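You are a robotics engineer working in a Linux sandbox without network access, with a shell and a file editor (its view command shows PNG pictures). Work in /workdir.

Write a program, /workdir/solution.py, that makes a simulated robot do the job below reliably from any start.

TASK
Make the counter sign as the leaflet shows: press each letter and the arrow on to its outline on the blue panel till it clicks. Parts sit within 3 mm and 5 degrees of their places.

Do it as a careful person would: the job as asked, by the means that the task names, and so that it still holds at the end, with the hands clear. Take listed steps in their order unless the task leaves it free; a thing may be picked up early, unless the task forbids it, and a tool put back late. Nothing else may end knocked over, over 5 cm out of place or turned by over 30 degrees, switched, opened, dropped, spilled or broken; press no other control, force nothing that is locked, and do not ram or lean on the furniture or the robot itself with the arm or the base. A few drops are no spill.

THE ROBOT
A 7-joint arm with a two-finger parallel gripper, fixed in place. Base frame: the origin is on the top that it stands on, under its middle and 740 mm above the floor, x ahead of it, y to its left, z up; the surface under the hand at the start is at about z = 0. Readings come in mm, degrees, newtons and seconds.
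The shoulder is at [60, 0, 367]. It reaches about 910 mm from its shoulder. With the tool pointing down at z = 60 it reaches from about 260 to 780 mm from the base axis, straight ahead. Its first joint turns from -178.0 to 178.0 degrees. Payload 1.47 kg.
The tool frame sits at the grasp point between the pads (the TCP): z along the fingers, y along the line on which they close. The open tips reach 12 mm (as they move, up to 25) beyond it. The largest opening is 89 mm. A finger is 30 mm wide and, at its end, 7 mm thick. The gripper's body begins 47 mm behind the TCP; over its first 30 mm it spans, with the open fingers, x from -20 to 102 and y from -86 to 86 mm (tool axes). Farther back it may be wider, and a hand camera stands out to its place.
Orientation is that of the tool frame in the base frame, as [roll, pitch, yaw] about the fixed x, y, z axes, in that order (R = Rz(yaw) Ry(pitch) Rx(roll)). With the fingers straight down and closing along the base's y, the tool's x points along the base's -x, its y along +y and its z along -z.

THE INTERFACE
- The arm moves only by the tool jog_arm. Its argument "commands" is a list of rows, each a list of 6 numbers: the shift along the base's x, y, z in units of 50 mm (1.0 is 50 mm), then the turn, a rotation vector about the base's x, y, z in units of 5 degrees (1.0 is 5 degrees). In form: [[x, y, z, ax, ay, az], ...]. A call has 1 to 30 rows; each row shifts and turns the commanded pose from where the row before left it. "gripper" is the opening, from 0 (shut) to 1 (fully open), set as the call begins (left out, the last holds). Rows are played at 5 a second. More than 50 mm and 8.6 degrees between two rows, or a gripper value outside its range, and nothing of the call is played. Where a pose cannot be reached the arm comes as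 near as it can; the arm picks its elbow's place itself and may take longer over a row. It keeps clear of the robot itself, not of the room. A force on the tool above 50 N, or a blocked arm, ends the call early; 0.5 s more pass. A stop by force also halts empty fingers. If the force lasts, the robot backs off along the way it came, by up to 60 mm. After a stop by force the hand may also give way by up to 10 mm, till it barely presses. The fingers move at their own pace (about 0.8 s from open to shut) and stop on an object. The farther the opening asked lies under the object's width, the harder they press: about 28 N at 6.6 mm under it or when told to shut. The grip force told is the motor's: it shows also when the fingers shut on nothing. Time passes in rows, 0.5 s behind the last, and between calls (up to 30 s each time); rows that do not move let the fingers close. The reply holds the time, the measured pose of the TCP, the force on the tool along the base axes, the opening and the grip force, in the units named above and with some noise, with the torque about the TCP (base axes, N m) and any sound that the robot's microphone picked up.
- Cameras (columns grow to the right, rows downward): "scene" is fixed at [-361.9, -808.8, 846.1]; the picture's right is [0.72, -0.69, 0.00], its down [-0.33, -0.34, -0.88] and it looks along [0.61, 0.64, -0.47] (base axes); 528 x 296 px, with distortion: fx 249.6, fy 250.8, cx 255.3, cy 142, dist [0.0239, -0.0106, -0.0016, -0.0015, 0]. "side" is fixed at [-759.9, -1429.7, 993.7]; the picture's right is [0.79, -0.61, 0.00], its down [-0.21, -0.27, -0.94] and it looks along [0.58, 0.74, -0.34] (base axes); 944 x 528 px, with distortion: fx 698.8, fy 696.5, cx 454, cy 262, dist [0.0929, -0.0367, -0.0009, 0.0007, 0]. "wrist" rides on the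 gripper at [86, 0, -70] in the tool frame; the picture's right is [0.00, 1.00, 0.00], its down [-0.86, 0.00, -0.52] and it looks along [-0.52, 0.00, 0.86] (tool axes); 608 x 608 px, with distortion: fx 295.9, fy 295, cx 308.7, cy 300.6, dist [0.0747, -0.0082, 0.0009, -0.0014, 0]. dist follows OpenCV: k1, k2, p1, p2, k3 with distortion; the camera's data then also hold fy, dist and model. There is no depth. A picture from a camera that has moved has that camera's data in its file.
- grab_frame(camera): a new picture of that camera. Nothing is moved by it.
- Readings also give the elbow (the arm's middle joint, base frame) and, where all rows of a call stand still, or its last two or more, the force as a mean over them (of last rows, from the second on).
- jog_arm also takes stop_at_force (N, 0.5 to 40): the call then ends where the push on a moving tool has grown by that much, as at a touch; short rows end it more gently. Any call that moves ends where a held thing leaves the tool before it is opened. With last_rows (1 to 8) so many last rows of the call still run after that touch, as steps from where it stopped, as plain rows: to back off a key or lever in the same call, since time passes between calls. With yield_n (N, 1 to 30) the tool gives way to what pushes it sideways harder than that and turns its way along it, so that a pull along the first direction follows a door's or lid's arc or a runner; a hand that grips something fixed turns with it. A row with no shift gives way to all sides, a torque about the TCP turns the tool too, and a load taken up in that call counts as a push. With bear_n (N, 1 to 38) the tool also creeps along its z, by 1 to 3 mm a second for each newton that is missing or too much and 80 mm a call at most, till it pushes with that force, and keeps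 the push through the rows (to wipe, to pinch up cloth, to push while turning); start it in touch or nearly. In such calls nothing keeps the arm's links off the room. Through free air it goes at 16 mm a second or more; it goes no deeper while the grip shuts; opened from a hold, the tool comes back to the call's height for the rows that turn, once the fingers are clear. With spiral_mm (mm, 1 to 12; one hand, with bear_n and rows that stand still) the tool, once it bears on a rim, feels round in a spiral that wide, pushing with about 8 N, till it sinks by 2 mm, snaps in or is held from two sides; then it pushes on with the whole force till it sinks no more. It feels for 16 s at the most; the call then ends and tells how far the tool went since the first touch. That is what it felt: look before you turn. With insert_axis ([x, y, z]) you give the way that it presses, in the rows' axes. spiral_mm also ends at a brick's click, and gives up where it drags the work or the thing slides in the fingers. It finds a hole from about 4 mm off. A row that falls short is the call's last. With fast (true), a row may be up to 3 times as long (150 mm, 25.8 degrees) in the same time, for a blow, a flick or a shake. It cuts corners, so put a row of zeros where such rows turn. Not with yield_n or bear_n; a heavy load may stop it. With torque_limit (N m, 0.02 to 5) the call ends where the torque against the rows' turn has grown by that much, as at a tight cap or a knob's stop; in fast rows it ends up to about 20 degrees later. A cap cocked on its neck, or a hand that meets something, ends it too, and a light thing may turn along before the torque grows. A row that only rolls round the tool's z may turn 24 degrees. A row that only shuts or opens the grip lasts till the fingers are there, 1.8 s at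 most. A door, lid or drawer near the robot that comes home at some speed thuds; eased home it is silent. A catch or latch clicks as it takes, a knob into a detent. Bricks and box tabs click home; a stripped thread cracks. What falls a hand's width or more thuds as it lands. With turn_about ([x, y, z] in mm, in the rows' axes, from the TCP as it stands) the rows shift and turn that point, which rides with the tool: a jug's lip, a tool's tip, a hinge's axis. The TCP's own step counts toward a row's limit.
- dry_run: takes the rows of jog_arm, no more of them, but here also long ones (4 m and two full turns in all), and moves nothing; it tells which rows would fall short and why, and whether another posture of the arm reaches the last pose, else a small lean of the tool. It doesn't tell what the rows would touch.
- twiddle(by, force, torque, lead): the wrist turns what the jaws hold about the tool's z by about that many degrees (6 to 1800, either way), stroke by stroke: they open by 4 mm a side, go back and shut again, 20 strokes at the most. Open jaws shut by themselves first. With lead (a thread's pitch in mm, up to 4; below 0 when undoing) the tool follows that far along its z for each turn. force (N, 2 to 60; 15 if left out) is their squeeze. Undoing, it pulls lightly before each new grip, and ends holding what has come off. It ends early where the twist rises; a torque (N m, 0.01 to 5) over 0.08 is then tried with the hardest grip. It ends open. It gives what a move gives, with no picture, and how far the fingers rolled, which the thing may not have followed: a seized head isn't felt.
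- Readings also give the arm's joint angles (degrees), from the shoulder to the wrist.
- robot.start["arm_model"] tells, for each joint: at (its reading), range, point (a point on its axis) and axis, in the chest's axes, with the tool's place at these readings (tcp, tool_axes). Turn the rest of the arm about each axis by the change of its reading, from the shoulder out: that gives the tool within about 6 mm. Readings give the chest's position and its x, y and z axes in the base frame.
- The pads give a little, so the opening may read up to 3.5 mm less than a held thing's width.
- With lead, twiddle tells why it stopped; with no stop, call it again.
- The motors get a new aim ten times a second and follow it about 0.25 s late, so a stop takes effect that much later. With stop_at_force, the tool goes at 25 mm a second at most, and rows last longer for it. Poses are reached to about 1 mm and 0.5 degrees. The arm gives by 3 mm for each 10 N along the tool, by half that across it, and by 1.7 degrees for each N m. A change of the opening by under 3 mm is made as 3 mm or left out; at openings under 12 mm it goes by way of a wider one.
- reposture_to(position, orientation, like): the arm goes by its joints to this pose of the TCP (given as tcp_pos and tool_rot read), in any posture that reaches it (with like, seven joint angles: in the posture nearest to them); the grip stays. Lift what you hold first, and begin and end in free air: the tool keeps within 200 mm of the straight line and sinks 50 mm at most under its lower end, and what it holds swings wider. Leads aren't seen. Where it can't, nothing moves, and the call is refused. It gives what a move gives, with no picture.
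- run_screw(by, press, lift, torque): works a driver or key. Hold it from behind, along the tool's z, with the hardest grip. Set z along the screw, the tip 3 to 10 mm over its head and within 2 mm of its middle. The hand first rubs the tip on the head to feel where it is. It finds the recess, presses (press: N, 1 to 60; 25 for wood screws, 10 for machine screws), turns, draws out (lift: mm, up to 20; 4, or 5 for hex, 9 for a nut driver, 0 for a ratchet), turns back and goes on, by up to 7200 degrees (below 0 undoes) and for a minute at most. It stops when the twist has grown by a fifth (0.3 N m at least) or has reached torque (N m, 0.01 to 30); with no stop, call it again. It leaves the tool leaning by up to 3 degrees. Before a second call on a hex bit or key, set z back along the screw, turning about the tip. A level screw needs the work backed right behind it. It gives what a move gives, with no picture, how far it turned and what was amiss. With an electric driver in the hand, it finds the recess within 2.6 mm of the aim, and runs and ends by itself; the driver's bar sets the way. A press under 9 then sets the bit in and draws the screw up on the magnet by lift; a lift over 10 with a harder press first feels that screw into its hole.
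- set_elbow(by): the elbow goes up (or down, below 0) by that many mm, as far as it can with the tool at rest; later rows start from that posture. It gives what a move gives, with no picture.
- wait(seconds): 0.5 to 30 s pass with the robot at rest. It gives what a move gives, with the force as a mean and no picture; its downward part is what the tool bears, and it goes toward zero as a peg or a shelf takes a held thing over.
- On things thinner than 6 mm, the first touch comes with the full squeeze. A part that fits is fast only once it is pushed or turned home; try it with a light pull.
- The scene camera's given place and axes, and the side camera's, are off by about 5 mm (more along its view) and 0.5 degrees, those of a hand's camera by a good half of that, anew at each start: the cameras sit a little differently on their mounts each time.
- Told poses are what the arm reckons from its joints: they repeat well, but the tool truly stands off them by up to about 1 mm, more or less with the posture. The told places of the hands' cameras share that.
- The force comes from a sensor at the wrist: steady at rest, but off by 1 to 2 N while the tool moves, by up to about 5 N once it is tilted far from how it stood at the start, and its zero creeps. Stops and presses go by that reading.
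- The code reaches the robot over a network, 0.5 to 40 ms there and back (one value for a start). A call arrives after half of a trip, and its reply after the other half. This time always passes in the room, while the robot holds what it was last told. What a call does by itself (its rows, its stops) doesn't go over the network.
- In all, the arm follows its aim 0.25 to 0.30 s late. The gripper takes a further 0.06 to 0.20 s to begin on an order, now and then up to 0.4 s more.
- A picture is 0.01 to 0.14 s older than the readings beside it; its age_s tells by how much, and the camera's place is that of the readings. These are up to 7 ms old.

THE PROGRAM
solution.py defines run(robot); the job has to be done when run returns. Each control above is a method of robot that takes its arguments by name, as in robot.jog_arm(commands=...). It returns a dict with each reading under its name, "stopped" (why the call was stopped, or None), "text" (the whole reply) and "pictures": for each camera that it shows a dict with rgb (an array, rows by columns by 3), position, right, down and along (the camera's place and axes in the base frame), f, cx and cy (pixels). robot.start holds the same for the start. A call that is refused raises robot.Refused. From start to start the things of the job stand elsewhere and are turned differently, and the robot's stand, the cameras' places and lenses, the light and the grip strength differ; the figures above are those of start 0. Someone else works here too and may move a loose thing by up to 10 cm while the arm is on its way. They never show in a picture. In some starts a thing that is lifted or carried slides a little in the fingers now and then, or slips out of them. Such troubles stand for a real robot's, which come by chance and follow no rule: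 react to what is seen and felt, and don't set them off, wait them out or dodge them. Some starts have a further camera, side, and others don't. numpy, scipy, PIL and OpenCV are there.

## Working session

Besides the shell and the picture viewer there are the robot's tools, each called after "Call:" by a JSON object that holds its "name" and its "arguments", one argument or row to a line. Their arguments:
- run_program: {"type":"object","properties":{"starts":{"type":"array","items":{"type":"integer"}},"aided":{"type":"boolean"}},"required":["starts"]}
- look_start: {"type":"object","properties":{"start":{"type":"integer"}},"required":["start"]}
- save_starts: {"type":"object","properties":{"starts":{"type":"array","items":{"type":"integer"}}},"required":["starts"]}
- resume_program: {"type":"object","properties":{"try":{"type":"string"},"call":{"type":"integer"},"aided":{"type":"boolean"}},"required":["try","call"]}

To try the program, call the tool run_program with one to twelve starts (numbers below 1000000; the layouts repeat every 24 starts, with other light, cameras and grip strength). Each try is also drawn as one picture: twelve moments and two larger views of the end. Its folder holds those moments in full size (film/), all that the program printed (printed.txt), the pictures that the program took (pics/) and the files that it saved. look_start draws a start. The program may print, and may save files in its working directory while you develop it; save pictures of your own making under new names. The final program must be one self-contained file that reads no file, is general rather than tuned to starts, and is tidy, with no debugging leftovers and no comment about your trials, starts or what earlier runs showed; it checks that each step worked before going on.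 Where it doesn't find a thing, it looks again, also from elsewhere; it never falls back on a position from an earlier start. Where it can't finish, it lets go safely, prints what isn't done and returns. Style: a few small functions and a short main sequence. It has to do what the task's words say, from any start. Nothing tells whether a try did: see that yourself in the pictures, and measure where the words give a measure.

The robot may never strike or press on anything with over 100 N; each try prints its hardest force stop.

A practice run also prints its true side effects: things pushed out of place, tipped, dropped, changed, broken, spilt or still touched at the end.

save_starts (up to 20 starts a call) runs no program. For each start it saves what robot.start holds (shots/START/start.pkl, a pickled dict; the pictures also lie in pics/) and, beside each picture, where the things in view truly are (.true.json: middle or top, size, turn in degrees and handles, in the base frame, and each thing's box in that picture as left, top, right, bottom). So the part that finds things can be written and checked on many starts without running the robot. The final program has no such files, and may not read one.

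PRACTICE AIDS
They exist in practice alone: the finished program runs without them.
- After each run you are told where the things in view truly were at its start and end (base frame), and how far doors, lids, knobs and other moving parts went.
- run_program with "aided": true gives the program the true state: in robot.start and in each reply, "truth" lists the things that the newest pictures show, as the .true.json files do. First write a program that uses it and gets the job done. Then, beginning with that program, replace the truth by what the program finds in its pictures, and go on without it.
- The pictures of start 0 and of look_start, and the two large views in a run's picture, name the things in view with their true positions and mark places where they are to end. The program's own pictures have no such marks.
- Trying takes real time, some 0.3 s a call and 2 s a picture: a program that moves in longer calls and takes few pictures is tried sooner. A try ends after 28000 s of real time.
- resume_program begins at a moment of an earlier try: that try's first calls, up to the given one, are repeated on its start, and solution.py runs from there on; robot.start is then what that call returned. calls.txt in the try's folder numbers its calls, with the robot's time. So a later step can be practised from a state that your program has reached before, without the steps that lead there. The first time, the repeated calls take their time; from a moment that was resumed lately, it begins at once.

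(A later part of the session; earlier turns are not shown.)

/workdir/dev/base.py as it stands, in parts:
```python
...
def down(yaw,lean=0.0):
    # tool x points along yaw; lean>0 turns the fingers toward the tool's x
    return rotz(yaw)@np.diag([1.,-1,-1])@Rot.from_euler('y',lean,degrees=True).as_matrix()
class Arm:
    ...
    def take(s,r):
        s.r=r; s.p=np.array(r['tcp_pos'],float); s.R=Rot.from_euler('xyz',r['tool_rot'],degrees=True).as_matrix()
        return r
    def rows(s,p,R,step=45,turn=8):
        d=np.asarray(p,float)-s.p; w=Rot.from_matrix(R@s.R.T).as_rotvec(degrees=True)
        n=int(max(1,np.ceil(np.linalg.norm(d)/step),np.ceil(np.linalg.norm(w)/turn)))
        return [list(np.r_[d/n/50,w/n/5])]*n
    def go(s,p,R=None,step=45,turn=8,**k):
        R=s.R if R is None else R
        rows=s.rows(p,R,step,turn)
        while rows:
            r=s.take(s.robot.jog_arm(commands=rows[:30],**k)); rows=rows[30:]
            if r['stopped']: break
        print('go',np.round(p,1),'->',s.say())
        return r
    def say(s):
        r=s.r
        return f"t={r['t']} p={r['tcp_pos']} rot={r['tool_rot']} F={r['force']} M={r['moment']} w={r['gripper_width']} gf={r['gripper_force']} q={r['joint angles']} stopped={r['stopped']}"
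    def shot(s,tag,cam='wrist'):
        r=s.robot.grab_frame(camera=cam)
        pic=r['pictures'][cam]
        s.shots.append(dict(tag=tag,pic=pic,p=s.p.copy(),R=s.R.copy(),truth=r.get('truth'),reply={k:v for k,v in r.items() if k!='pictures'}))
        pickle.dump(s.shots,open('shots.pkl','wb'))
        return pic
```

```bash
cd /workdir; ls -R runs/004_start0 | head -60; cut -c1-400 runs/004_start0/printed.txt | head -50; cat runs/004_start0/calls.txt | cut -c1-200 | head -20
```

```text
runs/004_start0:
calls.txt
film
film.png
pics
printed.txt
shots.pkl
solution.py

runs/004_start0/film:
00_0s.png
01_6s.png
02_6s.png
03_11s.png
04_11s.png
05_17s.png
06_17s.png
07_22s.png
08_22s.png
09_28s.png
10_28s.png
11_28s.png

runs/004_start0/pics:
000_scene.json
000_scene.png
000_side.json
000_side.png
000_wrist.json
000_wrist.png
002_wrist.json
002_wrist.png
005_wrist.json
005_wrist.png
007_wrist.json
007_wrist.png
010_wrist.json
010_wrist.png
012_wrist.json
012_wrist.png
014_wrist.json
014_wrist.png
016_wrist.json
016_wrist.png
019_wrist.json
019_wrist.png
021_wrist.json
021_wrist.png
023_wrist.json
023_wrist.png
025_wrist.json
025_wrist.png
027_wrist.json
027_wrist.png
030_wrist.json
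030_wrist.png
032_wrist.json
032_wrist.png
036_wrist.json
036_wrist.png
/workdir/runs/004_start0 ['.link', 'solution.py', 'printed.txt', 'pics'] True 2
dict_keys(['stopped', 'text', 't', 'tcp_pos', 'tool_rot', 'force', 'moment', 'gripper_width', 'gripper_force', 'joint angles', 'elbow', 'chest position', 'chest axes', 'truth', 'pictures', 'arm_model'])
go [ 300 -247  330] -> t=1.3 p=[299.9, -246.5, 329.6] rot=[-179.9, -0.1, -179.9] F=[0.1, -0.1, 0.0] M=[0.02, 0.01, 0.01] w=88.9 gf=0.1 q=[-57.0, -25.0, 10.0, 140.3, 4.6, 64.4, 130.1] stopped=None
t: 1.3
tcp_pos: [299.9, -246.5, 329.6]
tool_rot: [-179.9, -0.1, -179.9]
force: [0.1, -0.1, 0.0]
moment: [0.02, 0.01, 0.01]
gripper_width: 88.9
gripper_force: 0.1
joint angles: [-57.0, -25.0, 10.0, 140.3, 4.6, 64.4, 130.1]
elbow: [26.1, 69.9, 653.8]
joints allow a turn about the tool's z of: [50.0, -360.0]
chest position: [0.0, 0.1, 367.0]
chest axes: [[1.0, 0.0, 0.0], [0.0, 1.0, 0.0], [0.0, 0.0, 1.0]] dict_keys(['stopped', 'text', 't', 'tcp_pos', 'tool_rot', 'force', 'moment', 'gripper_width', 'gripper_force', 'joint angles', 'elbow', "joints allow a turn about the tool's z of", 'chest position', 'chest axes', 'truth', 'pictures']) []
{'stopped': None, 'text': 'every row is in reach', 'every row is in reach': '', 'truth': [{'name': 'blue sign panel', 'centre': [286.0, -191.0, 9.0], 'size': [290.0, 190.0, 18.0], 'yaw': -97.0, 'tilt': 0, 'foot_top_z': [0.0, 18.0]}, {'name': 'letter p', 'centre': [247.0, 83.0, 17.0], 'size': [42.0, 52.0, 16.0], 'yaw': -153.0, 'tilt': 0, 'foot_top_z': [9.0, 25.0]}, {'name': 'letter a', 'centre': [3
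go [ 400 -247  260] -> t=2.7 p=[400.0, -247.3, 260.0] rot=[179.7, 29.9, 179.7] F=[-0.4, -0.3, 0.0] M=[0.03, -0.04, 0.02] w=88.9 gf=0.0 q=[-40.2, -14.6, -0.1, 151.5, 45.7, 26.9, 101.5] stopped=None
{'stopped': None, 'text': 'taken', 'taken': '', 'truth': [{'name': 'blue sign panel', 'centre': [286.0, -191.0, 9.0], 'size': [290.0, 190.0, 18.0], 'yaw': -97.0, 'tilt': 0, 'foot_top_z': [0.0, 18.0]}, {'name': 'letter p', 'centre': [247.0, 83.0, 17.0], 'size': [42.0, 52.0, 16.0], 'yaw': -153.0, 'tilt': 0, 'foot_top_z': [9.0, 25.0]}, {'name': 'letter a', 'centre': [388.0, 45.0, 15.0], 'size': [48.0
go [ 470 -150  250] -> t=4.0 p=[469.8, -150.1, 249.9] rot=[-179.8, 30.2, -179.6] F=[-0.2, -0.3, -0.1] M=[0.03, -0.03, 0.02] w=88.9 gf=0.1 q=[-31.1, -11.6, 12.9, 152.4, 50.1, 15.0, 115.8] stopped=None
go [ 470 -340  250] -> t=5.5 p=[469.3, -341.0, 249.6] rot=[180.0, 30.2, 180.0] F=[-0.2, -0.4, -0.4] M=[0.02, -0.03, 0.02] w=88.9 gf=0.0 q=[-41.7, 7.4, -2.3, 128.7, 46.3, 29.2, 97.9] stopped=None
go [ 440 -340  160] -> t=6.7 p=[440.8, -339.0, 160.3] rot=[180.0, 30.1, 179.9] F=[-0.1, -0.2, 0.2] M=[0.03, 0.0, 0.0] w=88.9 gf=0.1 q=[-47.9, 16.6, 3.9, 131.6, 65.0, 21.5, 76.2] stopped=None
go [ 440 -150  160] -> t=8.3 p=[439.2, -149.8, 160.2] rot=[-179.7, 29.8, -180.0] F=[-0.1, -0.2, 0.2] M=[0.02, 0.01, 0.01] w=88.9 gf=0.1 q=[-33.4, 3.0, 17.9, 149.4, 100.6, 6.6, 65.3] stopped=None
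go [ 330 -191  200] -> t=9.9 p=[330.2, -191.6, 199.6] rot=[179.8, 0.1, 179.7] F=[0.2, 0.0, -0.3] M=[0.01, 0.02, 0.01] w=88.9 gf=0.1 q=[-58.7, -15.4, 24.2, 154.9, 10.2, 39.6, 137.2] stopped=None
go [ 330 -191  120] -> t=10.8 p=[329.8, -190.6, 120.5] rot=[-180.0, -0.3, -179.6] F=[-0.2, -0.1, 0.0] M=[0.02, -0.01, 0.01] w=88.9 gf=0.1 q=[-61.6, 1.5, 26.0, 157.4, -2.2, 21.6, 146.1] stopped=None
go [ 330 -191   70] -> t=11.8 p=[330.7, -190.8, 69.5] rot=[-180.0, -0.3, 179.9] F=[-0.3, -0.1, -0.1] M=[0.01, -0.03, 0.01] w=88.9 gf=0.1 q=[-56.0, 14.3, 16.1, 155.7, -21.2, 11.5, 160.6] stopped=None
go [ 330 -120   70] -> t=12.7 p=[330.2, -120.4, 71.0] rot=[-179.9, 0.5, 179.9] F=[0.2, 0.0, 0.1] M=[0.01, 0.01, 0.02] w=88.9 gf=0.1 q=[-41.0, 9.7, 12.5, 163.4, -16.5, 6.9, 167.7] stopped=None
go [ 330 -260   70] -> t=14.1 p=[329.6, -260.3, 69.6] rot=[179.7, 0.2, 179.9] F=[0.0, -0.1, 0.0] M=[0.0, 0.0, 0.01] w=88.9 gf=0.0 q=[-56.5, 18.3, 10.1, 147.7, -11.3, 14.7, 144.2] stopped=None
go [ 300 -400   70] -> t=15.5 p=[299.9, -399.8, 69.5] rot=[-180.0, -0.2, 180.0] F=[0.5, -0.3, -0.4] M=[0.06, 0.06, 0.0] w=88.9 gf=0.0 q=[-67.9, 28.5, 8.0, 128.5, -10.0, 23.7, 128.3] stopped=None
go [ 340 -500   70] -> t=16.6 p=[340.5, -499.6, 70.3] rot=[-180.0, -0.3, 180.0] F=[0.3, -0.1, -0.5] M=[0.02, 0.03, 0.01] w=88.9 gf=0.1 q=[-67.9, 42.3, 7.9, 102.2, -9.4, 36.3, 125.5] stopped=None
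go [ 373 -446   60] -> t=17.6 p=[372.1, -446.3, 60.5] rot=[-179.5, 0.2, -180.0] F=[0.2, -0.5, 0.0] M=[0.06, 0.03, 0.0] w=88.9 gf=0.0 q=[-62.1, 39.3, 7.2, 110.2, -9.2, 30.5, 131.4] stopped=None
go [ 373 -446  150] -> t=18.7 p=[373.8, -445.2, 150.4] rot=[179.7, 0.2, -179.9] F=[0.2, -0.1, -0.1] M=[0.0, 0.03, 0.01] w=88.9 gf=0.1 q=[-64.6, 28.3, 10.4, 110.4, -6.9, 42.0, 129.7] stopped=None
go [330  90 150] -> t=21.8 p=[328.3, 89.8, 149.9] rot=[-179.9, -0.1, 179.9] F=[0.1, -0.2, -0.1] M=[0.03, 0.02, 0.01] w=88.9 gf=0.1 q=[-28.9, -21.5, 55.0, 164.7, 33.6, 32.7, 175.0] stopped=None
go [388  45  60] -> t=23.4 p=[389.2, 44.8, 60.0] rot=[179.9, -0.4, 179.9] F=[-0.3, 0.0, -0.1] M=[-0.01, -0.04, 0.01] w=88.9 gf=0.1 q=[-122.3, -23.2, 140.8, 151.3, 54.7, 18.0, 147.6] stopped=None
go [327 128  60] -> t=25.3 p=[327.8, 127.8, 60.4] rot=[179.8, 0.4, -179.8] F=[-0.1, -0.2, -0.3] M=[0.01, -0.01, 0.0] w=52.8 gf=0.0 q=[-102.0, -19.3, 141.4, 157.7, 60.9, 13.5, 160.6] stopped=None
go [327 128 100] -> t=26.3 p=[326.2, 128.5, 100.1] rot=[-179.8, 0.2, 179.9] F=[-0.1, 0.0, -0.2] M=[0.0, -0.01, 0.01] w=0.0 gf=21.1 q=[-66.5, -14.2, 102.8, 161.7, 43.0, 20.2, 175.6] stopped=None
go [327 128 200] -> t=28.3 p=[326.7, 127.6, 165.7] rot=[179.9, -0.2, -179.9] F=[0.2, -0.1, -0.1] M=[0.01, 0.04, 0.0] w=88.9 gf=0.0 q=[-33.1, -30.3, 65.7, 160.6, 43.8, 42.0, 173.6] stopped=None
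1 1.3 s jog_arm
2 1.3 s grab_frame
3 1.3 s dry_run
4 2.7 s jog_arm
5 2.7 s grab_frame
6 4.0 s jog_arm
7 4.0 s grab_frame
8 5.5 s jog_arm
9 5.5 s grab_frame
10 6.7 s jog_arm
11 6.7 s grab_frame
12 8.3 s jog_arm
13 8.3 s grab_frame
14 9.9 s jog_arm
15 9.9 s grab_frame
16 10.8 s jog_arm
17 10.8 s grab_frame
18 11.8 s jog_arm
19 11.8 s grab_frame
20 12.7 s jog_arm
```

```bash
cd /workdir; cat > dev/mont.py <<'E'
import sys,pickle,numpy as np,cv2
def mont(ims,cols,out):
    h=max(i.shape[0] for i in ims);w=max(i.shape[1] for i in ims)
    ims=[cv2.copyMakeBorder(i,0,h-i.shape[0],0,w-i.shape[1],0) for i in ims]
    while len(ims)%cols: ims.append(ims[0]*0)
    cv2.imwrite(out,np.vstack([np.hstack(ims[i:i+cols]) for i in range(0,len(ims),cols)]))
E
python3 -c "
import sys;sys.path.insert(0,'dev')
from mont import *
S=pickle.load(open('runs/004_start0/shots.pkl','rb'))
mont([cv2.resize(s['pic']['rgb'][::-1,::-1,::-1],None,fx=1.5,fy=1.5,interpolation=cv2.INTER_CUBIC) for s in S[1:5]],2,'/tmp/v/a.png')
mont([s['pic']['rgb'][...,::-1] for s in S[7:]],3,'/tmp/v/b.png')
"
```

```text
(no output)
```

View /tmp/v/a.png

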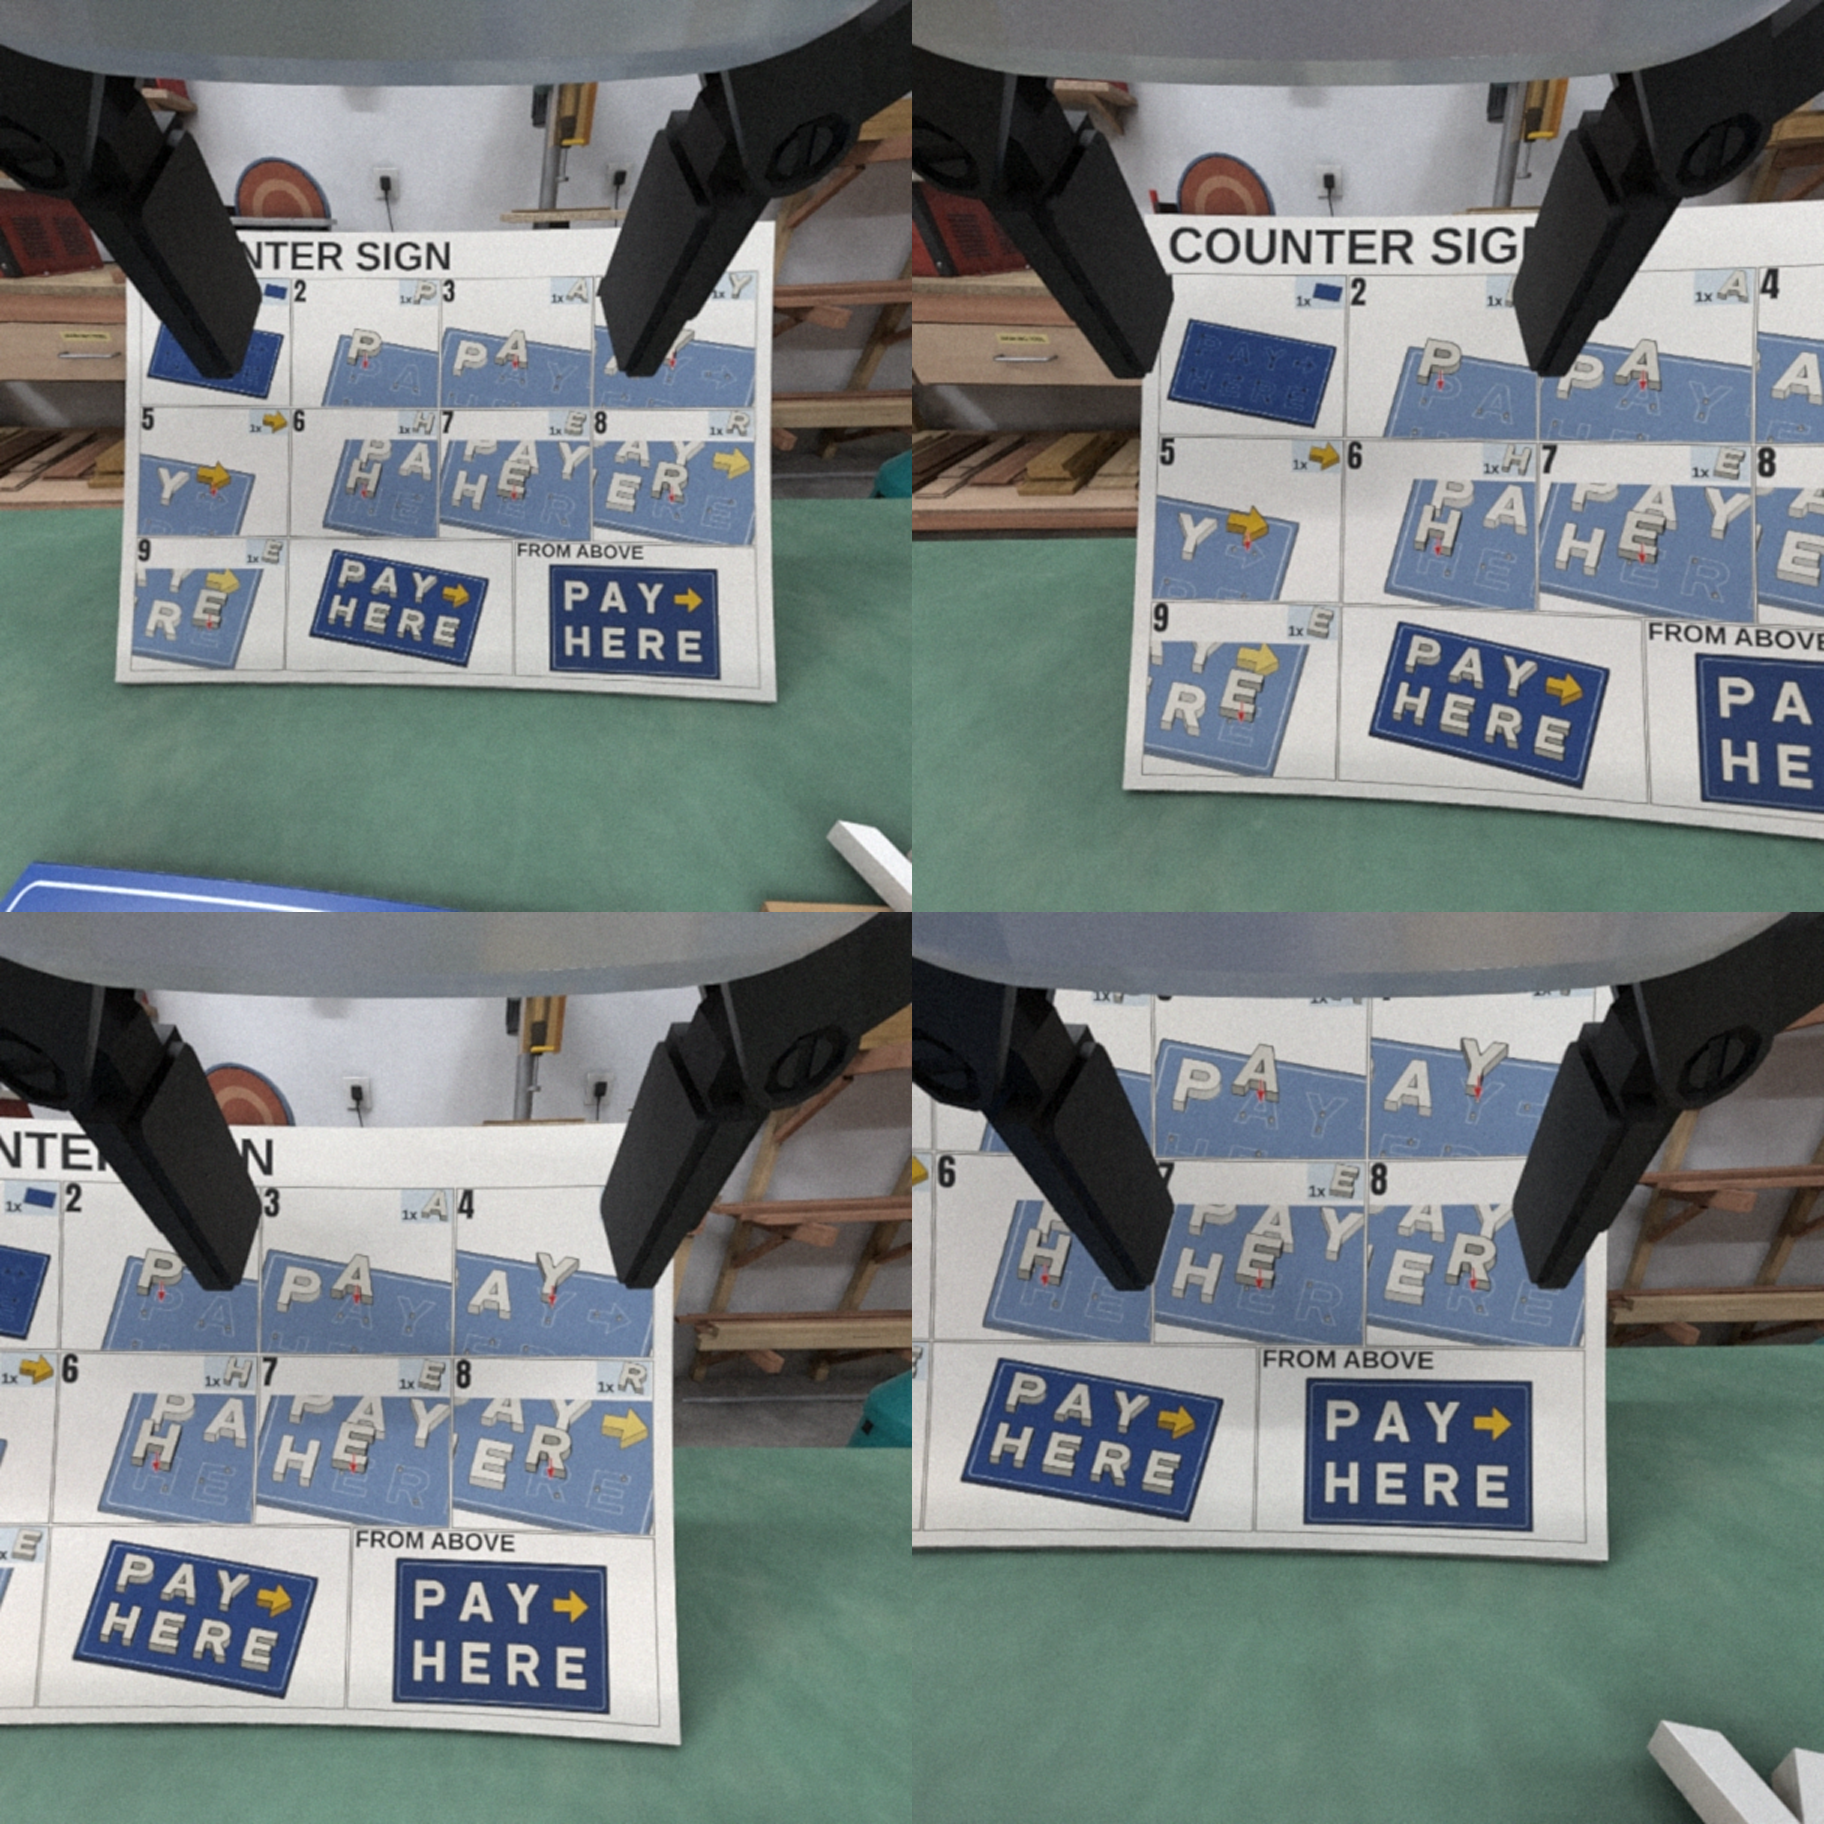

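View /tmp/v/b.png

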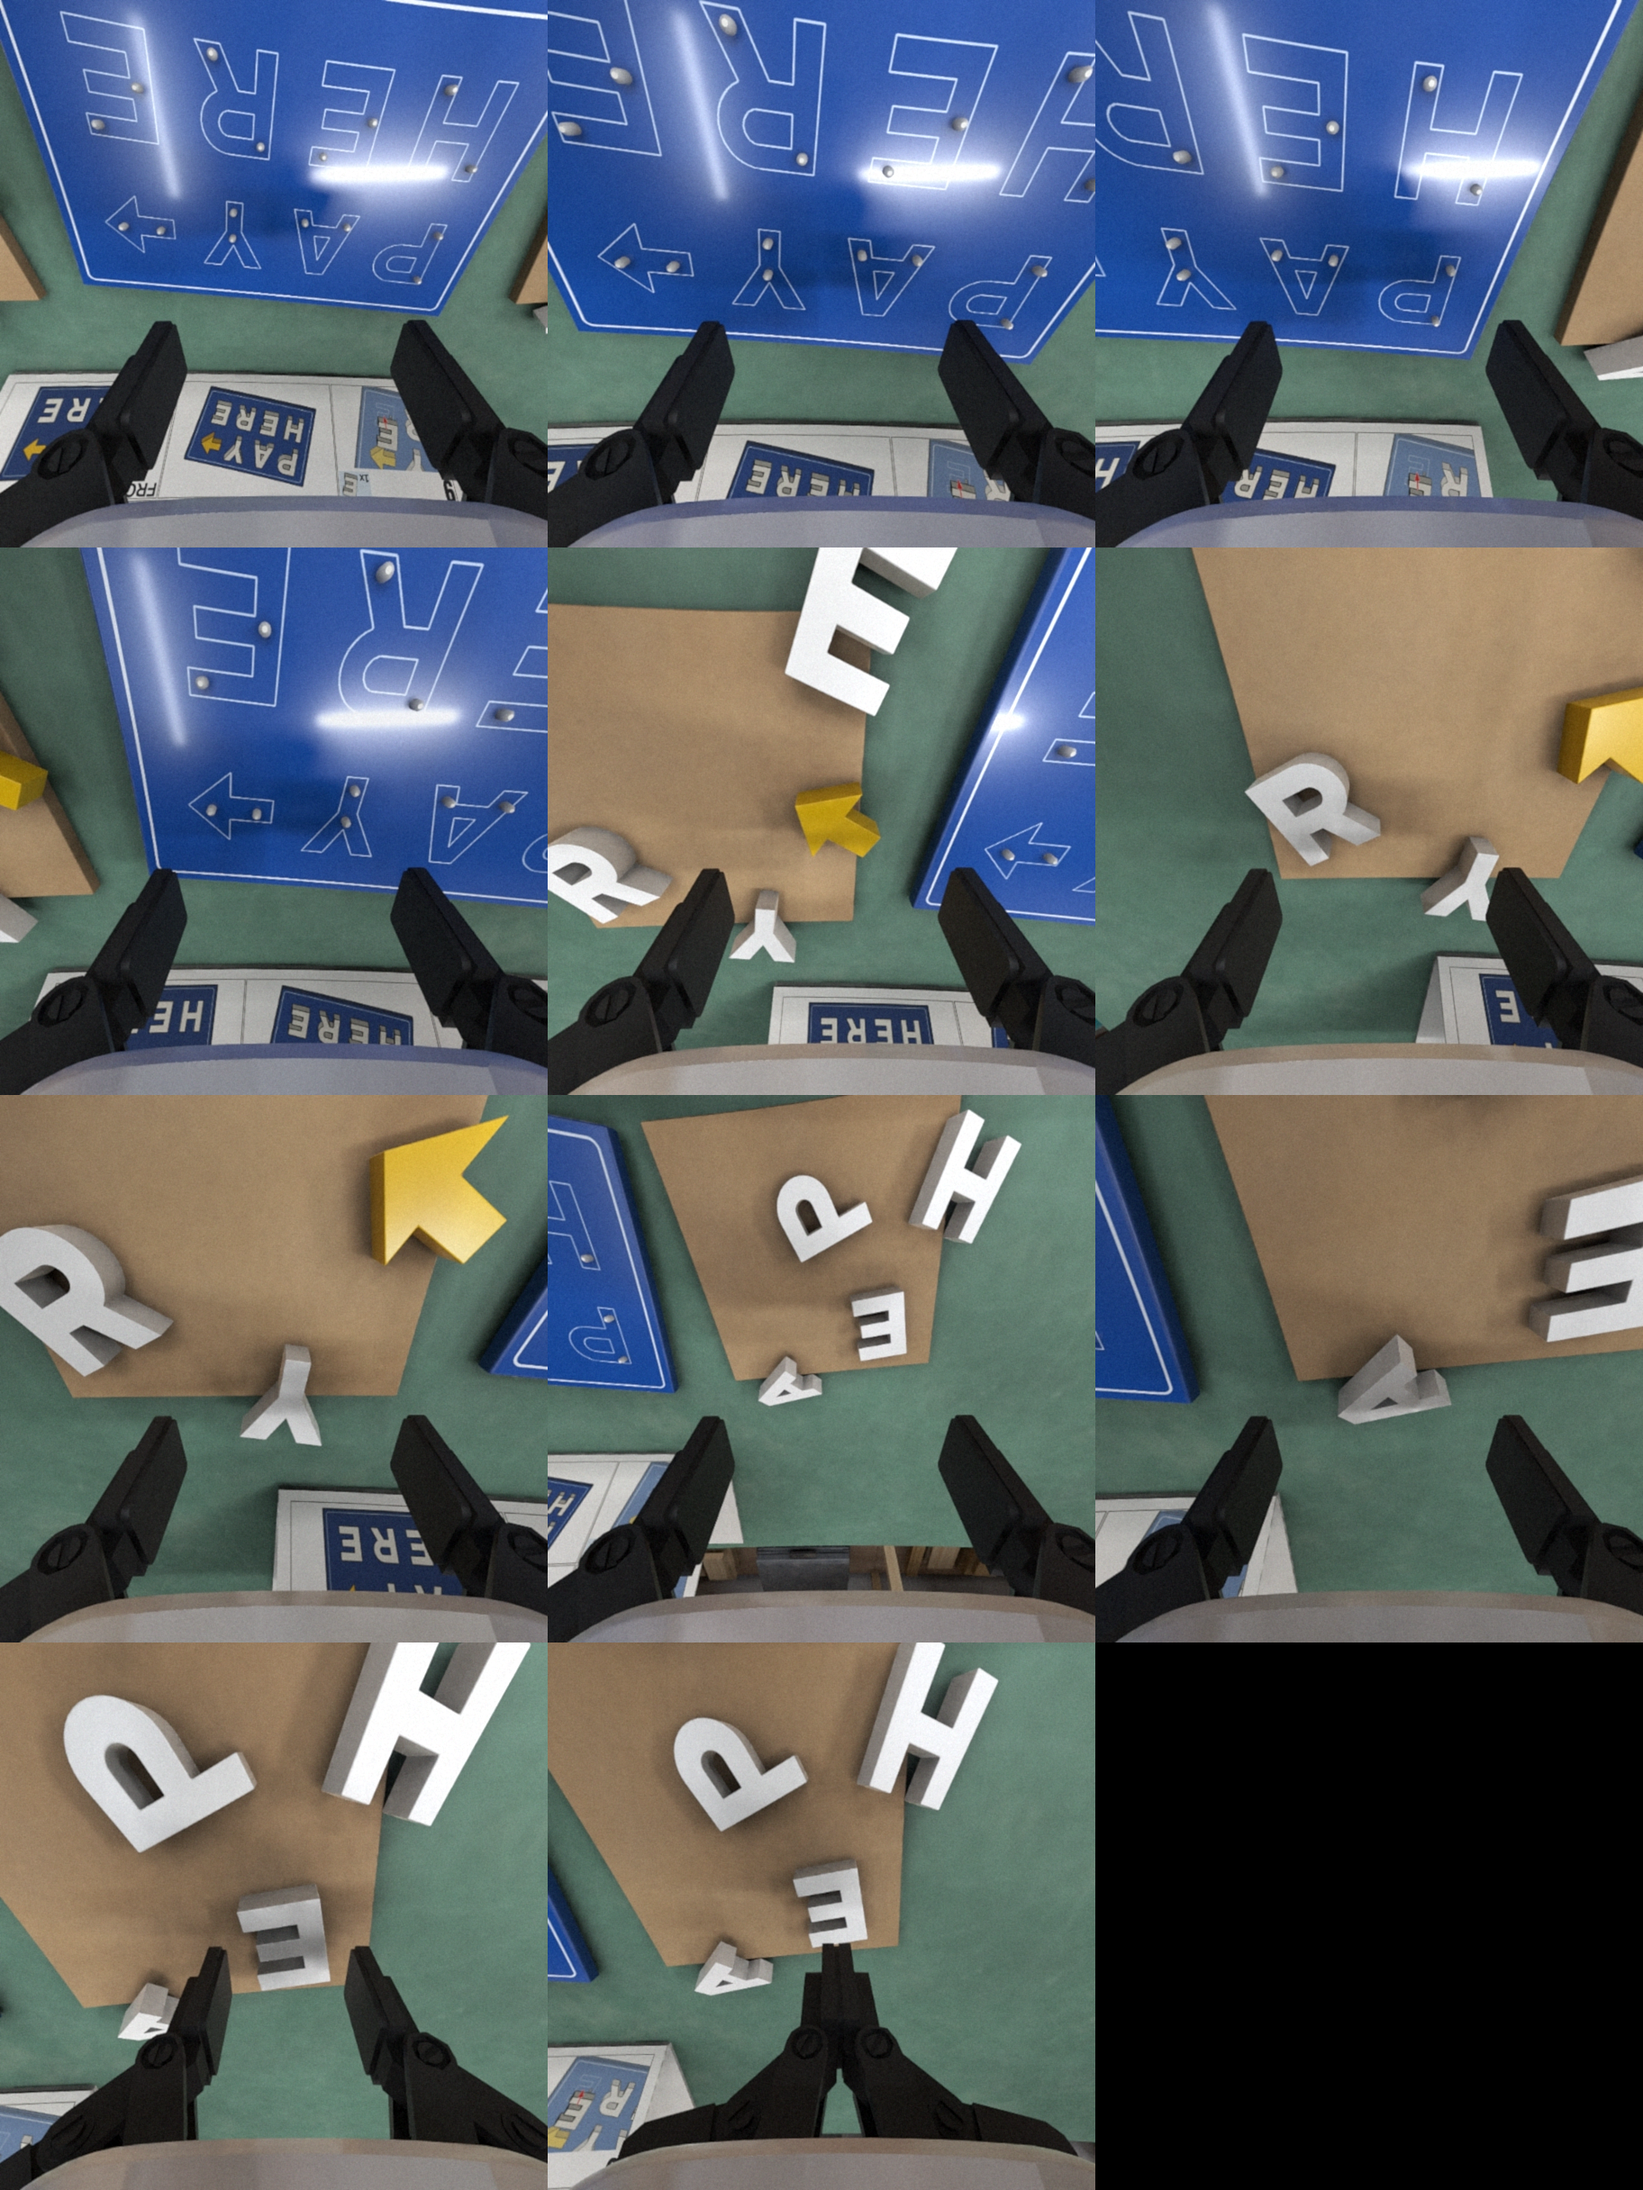

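```bash
cd /workdir; cat > dev/cam.py <<'E'
import numpy as np, cv2, pickle
from scipy.spatial.transform import Rotation as Rot
np.set_printoptions(suppress=True,precision=2,linewidth=200)
def rotz(d): return Rot.from_euler('z',d,degrees=True).as_matrix()
def camR(pic):
    R=np.array([pic['right'],pic['down'],pic['along']]).T
    u,s,v=np.linalg.svd(R); return u@v
def proj(pic,P,R=None,t=None):
    R=camR(pic) if R is None else R; t=pic['position'] if t is None else t
    Q=(P-t)@R; x=Q[...,0]/Q[...,2]; y=Q[...,1]/Q[...,2]
    k1,k2,p1,p2,k3=pic['dist']; r2=x*x+y*y; g=1+k1*r2+k2*r2**2+k3*r2**3
    return np.stack([pic['f']*(x*g+2*p1*x*y+p2*(r2+2*x*x))+pic['cx'],pic['fy']*(y*g+p1*(r2+2*y*y)+2*p2*x*y)+pic['cy']],-1)
def rect(pic,R,t,w,h,res,Rc=None,tc=None):
    xs=(np.arange(int(w/res))+.5)*res-w/2; ys=h/2-(np.arange(int(h/res))+.5)*res
    X,Y=np.meshgrid(xs,ys); P=np.stack([X,Y,0*X],-1)@R.T+t
    uv=proj(pic,P,Rc,tc).astype(np.float32)
    return cv2.remap(pic['rgb'],uv[...,0],uv[...,1],cv2.INTER_CUBIC)
E
python3 -c "
import sys;sys.path.insert(0,'dev')
from mont import *
from cam import *
S=pickle.load(open('runs/004_start0/shots.pkl','rb'))
ims=[rect(s['pic'],rotz(-97),np.array([286,-191,12.]),300,200,0.2) for s in S[6:8]]
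cv2.imwrite('/tmp/v/a.png',ims[1][...,::-1])
"
```

```text
(no output)
```

View /tmp/v/a.png

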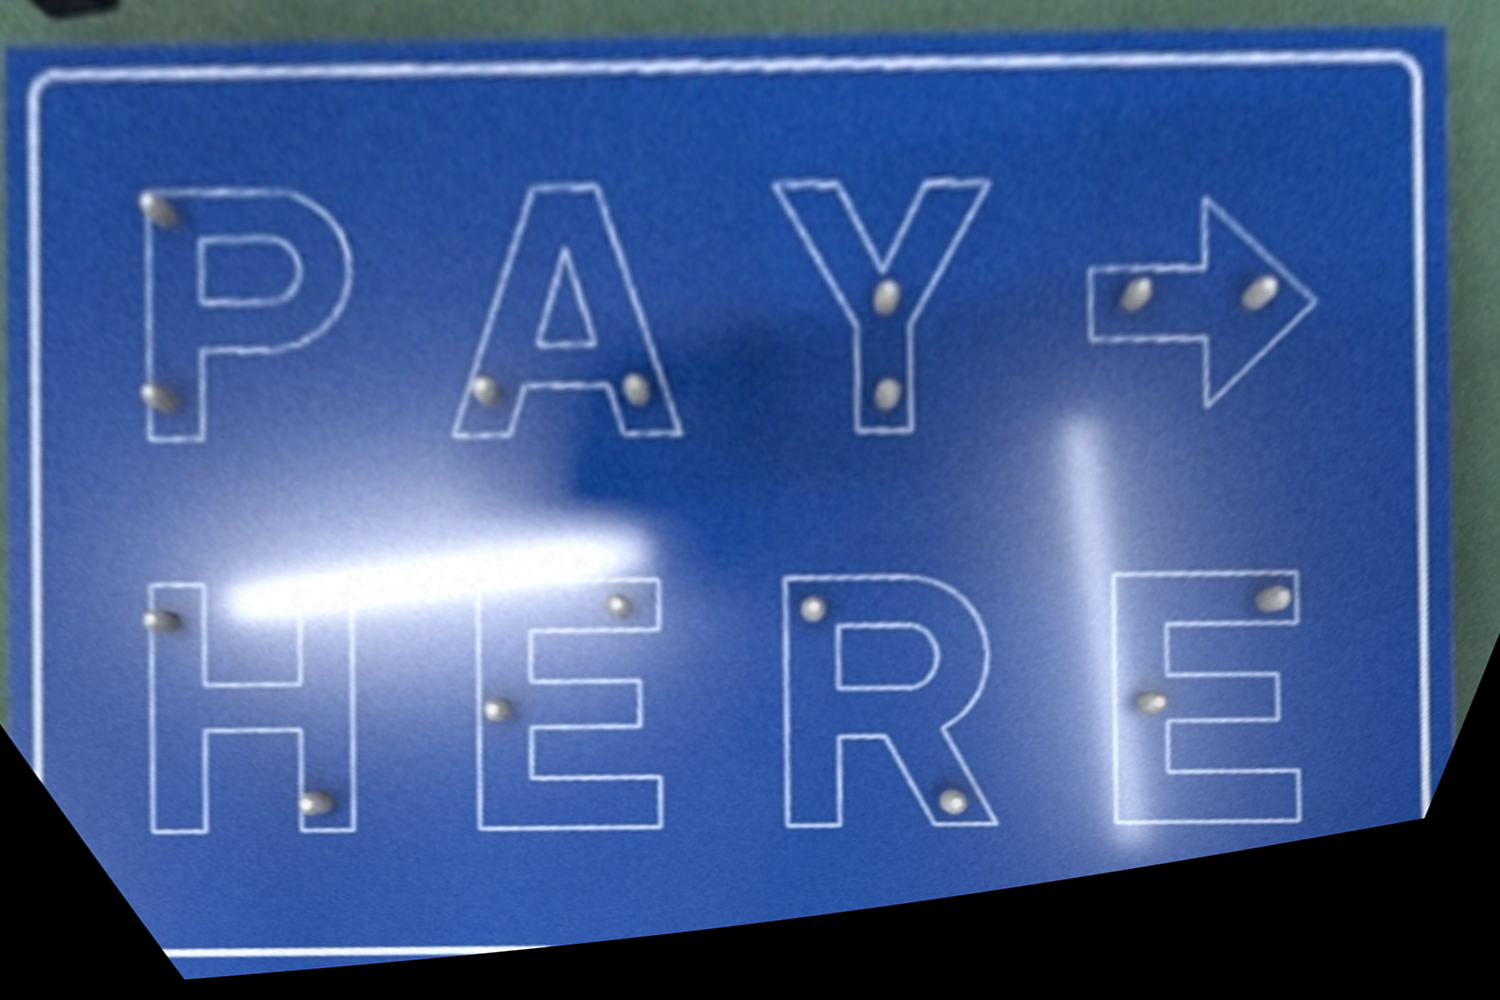

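```bash
cd /workdir; cat > dev/kin.py <<'E'
from scipy.optimize import least_squares
PT=np.array([[60,0,367],[60,0,367],[60,0,660],[112.5,0,660],[35,0,1002.5],[35,0,1002.5],[-41,0,1099.5]],float)
AX=np.array([[0,0,1],[0,1,0],[0,0,1],[0,1,0],[0,0,1],[0,1,0],[0,0,1]],float)
TCP0=np.array([-41,0,1249.3]); R0=np.diag([-1.,-1,1])
LO=np.array([-175,-116,-175,-3,-175,-95,-175.]); HI=np.array([175,118,175,181,175,178,175.])
def fk(q):
    R=np.eye(3); t=np.zeros(3); pts=[]
    for p,a,x in zip(PT,AX,np.radians(q)):
        pts.append(R@p+t); r=Rot.from_rotvec(a*x).as_matrix()
        t=t+R@(p-r@p); R=R@r
    return R@TCP0+t,R@R0,np.array(pts)
def ik(p,R,q0=None):
    az=np.degrees(np.arctan2(p[1],p[0]-60)); yaw=np.degrees(np.arctan2(R[1,0],R[0,0]))
    q0=np.array([az,20,0,110,0,50,np.clip((az-yaw+180)%360-180,-170,170)]) if q0 is None else np.array(q0,float)
    def f(q):
        pp,RR,_=fk(q); return np.r_[pp-p,200*Rot.from_matrix(RR@R.T).as_rotvec(),0.002*(q-q0)*[1,1,10,1,1,1,1]]
    s=least_squares(f,q0,bounds=(LO,HI)); return s.x,np.linalg.norm(s.fun[:6])
def repost(a,p,R,q0=None):
    q,e=ik(np.array(p,float),R,q0)
    try:
        a.take(a.robot.reposture_to(position=list(map(float,p)),orientation=list(Rot.from_matrix(R).as_euler('xyz',degrees=True)),like=list(q)))
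        print('repost',p,q,round(e,2),'->',a.say())
    except a.robot.Refused as ex: print('refused',p,q,e,ex)
E
cat > dev/e2.py <<'E'
def run(robot):
    a=Arm(robot); c=np.array([451,-67,0.])
    print(fk(a.r['joint angles'])[0],a.p)
    a.go([458,67,340])
    repost(a,[450,0,300],down(0)); a.shot('in0')
    a.go([300,60,250],down(10)); a.shot('in1')
    a.go([200,220,250],down(50)); a.shot('in2')
    a.go([60,300,330],down(90)); a.shot('in3')
    a.go([200,220,250],down(50))
    a.go([450,0,250],down(0))
    def view(yaw,h,off=(0,0),lean=22):
        R=down(yaw,lean); along=R@np.array([-0.517,0,0.856]); d=R@np.array([-0.34,0,0.94])
        tgt=c+np.array([*off,12.]); cam=tgt+d*(h/d[2]); p=cam-R@np.array([86.5,0,-70])
        a.go(p,R); a.shot('pan')
    for yaw,h in ((47,230),(0,260),(-45,230),(-90,250),(-133,200),(-45,300),(47,170),(100,220),(137,240)): view(yaw,h)
    for u in (-70,70):
        for v in (-40,40):
            view(47,140,(rotz(137)@[u,v,0])[:2],25)
    a.go([480,150,120],down(20))
    for g in (1.0,0.8,0.66,0.58,0.45,0.3,0.15,0.0):
        a.go([480,150,32],down(20),gripper=g); a.take(robot.wait(seconds=1)); a.shot('g%.2f'%g)
        r=a.take(robot.jog_arm(commands=[[0,0,-0.02,0,0,0]]*25,stop_at_force=3)); a.take(robot.wait(seconds=0.5)); print('touch',g,a.say())
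    print(r['text'])
    a.go([480,150,150],down(20),gripper=0.7)
    for lean in (0,-10,-20,-30):
      for yaw in (28,118):
        for p in ([189,70,35],[226,0,35]):
            R=Rot.from_rotvec(np.array([-np.sin(.49),np.cos(.49),0])*np.radians(-lean)).as_matrix()@down(yaw)
            print(lean,yaw,p,ik(np.array(p,float),R),robot.dry_run(commands=a.rows(p,R))['text'])
    for lean in (20,30,40):
        p=[806,-347,35]; R=down(-25,lean)
        print(lean,ik(np.array(p,float),R),robot.dry_run(commands=a.rows(p,R))['text'])
E
cat dev/base.py dev/kin.py dev/e2.py > solution.py
```

```text
(no output)
```

Call:
{"name": "run_program", "arguments": {
  "starts": [1],
  "aided": true
}}

```text
start 1: the program ran to its end; ended at 89 s after 98 calls; force stops 0; side effects: none; picture: runs/005_start1/film.png
truly, at the start (base frame, mm): blue sign panel middle [451.0, -67.0, 9.0], turned 137.0 degrees; letter p middle [629.0, -223.0, 17.0], turned -140.0 degrees; letter a middle [556.0, -281.0, 17.0], turned 133.0 degrees; letter y middle [239.0, 11.0, 17.0], turned 69.0 degrees; sign arrow middle [222.0, 235.0, 17.0], turned -141.0 degrees; letter h middle [705.0, -247.0, 17.0], turned 130.0 degrees; letter e middle [670.0, -344.0, 17.0], turned -140.0 degrees; letter r middle [189.0, 70.0, 17.0], turned 131.0 degrees; letter e middle [270.0, 160.0, 17.0], turned 78.0 degrees; right letter board middle [227.0, 125.0, 5.0], turned 140.0 degrees; counter sign leaflet middle [314.0, -313.0, 133.0], turned 134.0 degrees
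truly, at the end (base frame, mm): blue sign panel middle [494.0, 23.0, 9.0], turned 142.0 degrees; letter p middle [629.0, -223.0, 17.0], turned -140.0 degrees; letter a middle [556.0, -281.0, 17.0], turned 133.0 degrees; letter y middle [239.0, 11.0, 17.0], turned 69.0 degrees; sign arrow middle [222.0, 235.0, 17.0], turned -141.0 degrees; letter h middle [705.0, -247.0, 17.0], turned 130.0 degrees; letter e middle [670.0, -344.0, 17.0], turned -140.0 degrees; letter r middle [189.0, 70.0, 17.0], turned 131.0 degrees; letter e middle [270.0, 160.0, 17.0], turned 78.0 degrees; right letter board middle [227.0, 125.0, 5.0], turned 140.0 degrees
truly, parts that move: brown spares carton back bottom flap turns from 90 (shut) to 0 (open) degrees: 0 at the start, 0 to 0 on the way, 0 at the end
16, -73.43,   3.72,  51.62]), np.float64(0.0015236339684618965)) every row is in reach
-10 28 [226, 0, 35] (array([-14.33,  14.44,  -0.52, 170.78, -72.33,   6.99,  29.79]), np.float64(0.0011415138612877373)) every row is in reach
-10 118 [189, 70, 35] (array([  50.18,   15.03,    0.71,  173.12,   73.66,    3.83, -141.04]), np.float64(0.0015088806393363267)) would fall short: row 13 (row 13: the arm would meet the robot's body; short by 14.0 mm and 4.0 degrees; no clear posture reaches the last pose from here; it does with the tool turned by [-7.0, 13.0, 0.0] degrees about the base axes)
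-10 118 [226, 0, 35] (array([-14.33,  14.44,  -0.52, 170.78, -72.33,   6.99, -60.21]), np.float64(0.001141524452117664)) every row is in reach
-20 28 [189, 70, 35] (array([ 28.52,  12.7 ,   0.01, 172.83,   0.61,  14.47,  -0.09]), np.float64(0.00013774882859651465)) every row is in reach
-20 28 [226, 0, 35] (array([  0.74,  13.84,  -0.39, 169.18, -31.92,  17.33,   4.51]), np.float64(0.00034694102224849495)) every row is in reach
-20 118 [189, 70, 35] (array([ 28.52,  12.7 ,   0.01, 172.83,   0.61,  14.47, -90.09]), np.float64(0.00013774666776105376)) every row is in reach
-20 118 [226, 0, 35] (array([  0.74,  13.84,  -0.39, 169.18, -31.92,  17.33, -85.49]), np.float64(0.00034697778199478554)) every row is in reach
-30 28 [189, 70, 35] (array([ 28.37,  17.21,   0.  , 164.46,   0.32,  28.33,   0.06]), np.float64(0.00010124792054386892)) every row is in reach
-30 28 [226, 0, 35] (array([  7.34,  18.09,  -0.17, 161.9 , -20.8 ,  29.99,  -0.03]), np.float64(0.0001621783102992969)) every row is in reach
-30 118 [189, 70, 35] (array([ 28.37,  17.21,   0.  , 164.46,   0.32,  28.33, -89.94]), np.float64(0.000101247024291146)) every row is in reach
-30 118 [226, 0, 35] (array([  7.35,  18.09,  -0.17, 161.9 , -20.8 ,  29.99, -90.03]), np.float64(0.00016222090173127795)) every row is in reach
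20 (array([-24.94,  91.75,  -0.01,  22.91,  -0.02,  41.29,   0.07]), np.float64(23.118299391706753)) would fall short: row 14 (row 14: the arm is stretched; short by 40.0 mm and 3.0 degrees; no clear posture reaches the last pose from here)
30 (array([-24.93,  93.86,  -0.04,  22.91,  -0.01,  32.76,   0.08]), np.float64(3.143204536447064)) would fall short: row 14 (row 14: the arm is stretched; short by 6.0 mm and 0.0 degrees; no clear posture reaches the last pose from here)
40 (array([-24.95,  84.77,  -0.01,  46.23,  -0.17,   9.  ,   0.21]), np.float64(0.0002848439036624496)) every row is in reach
```

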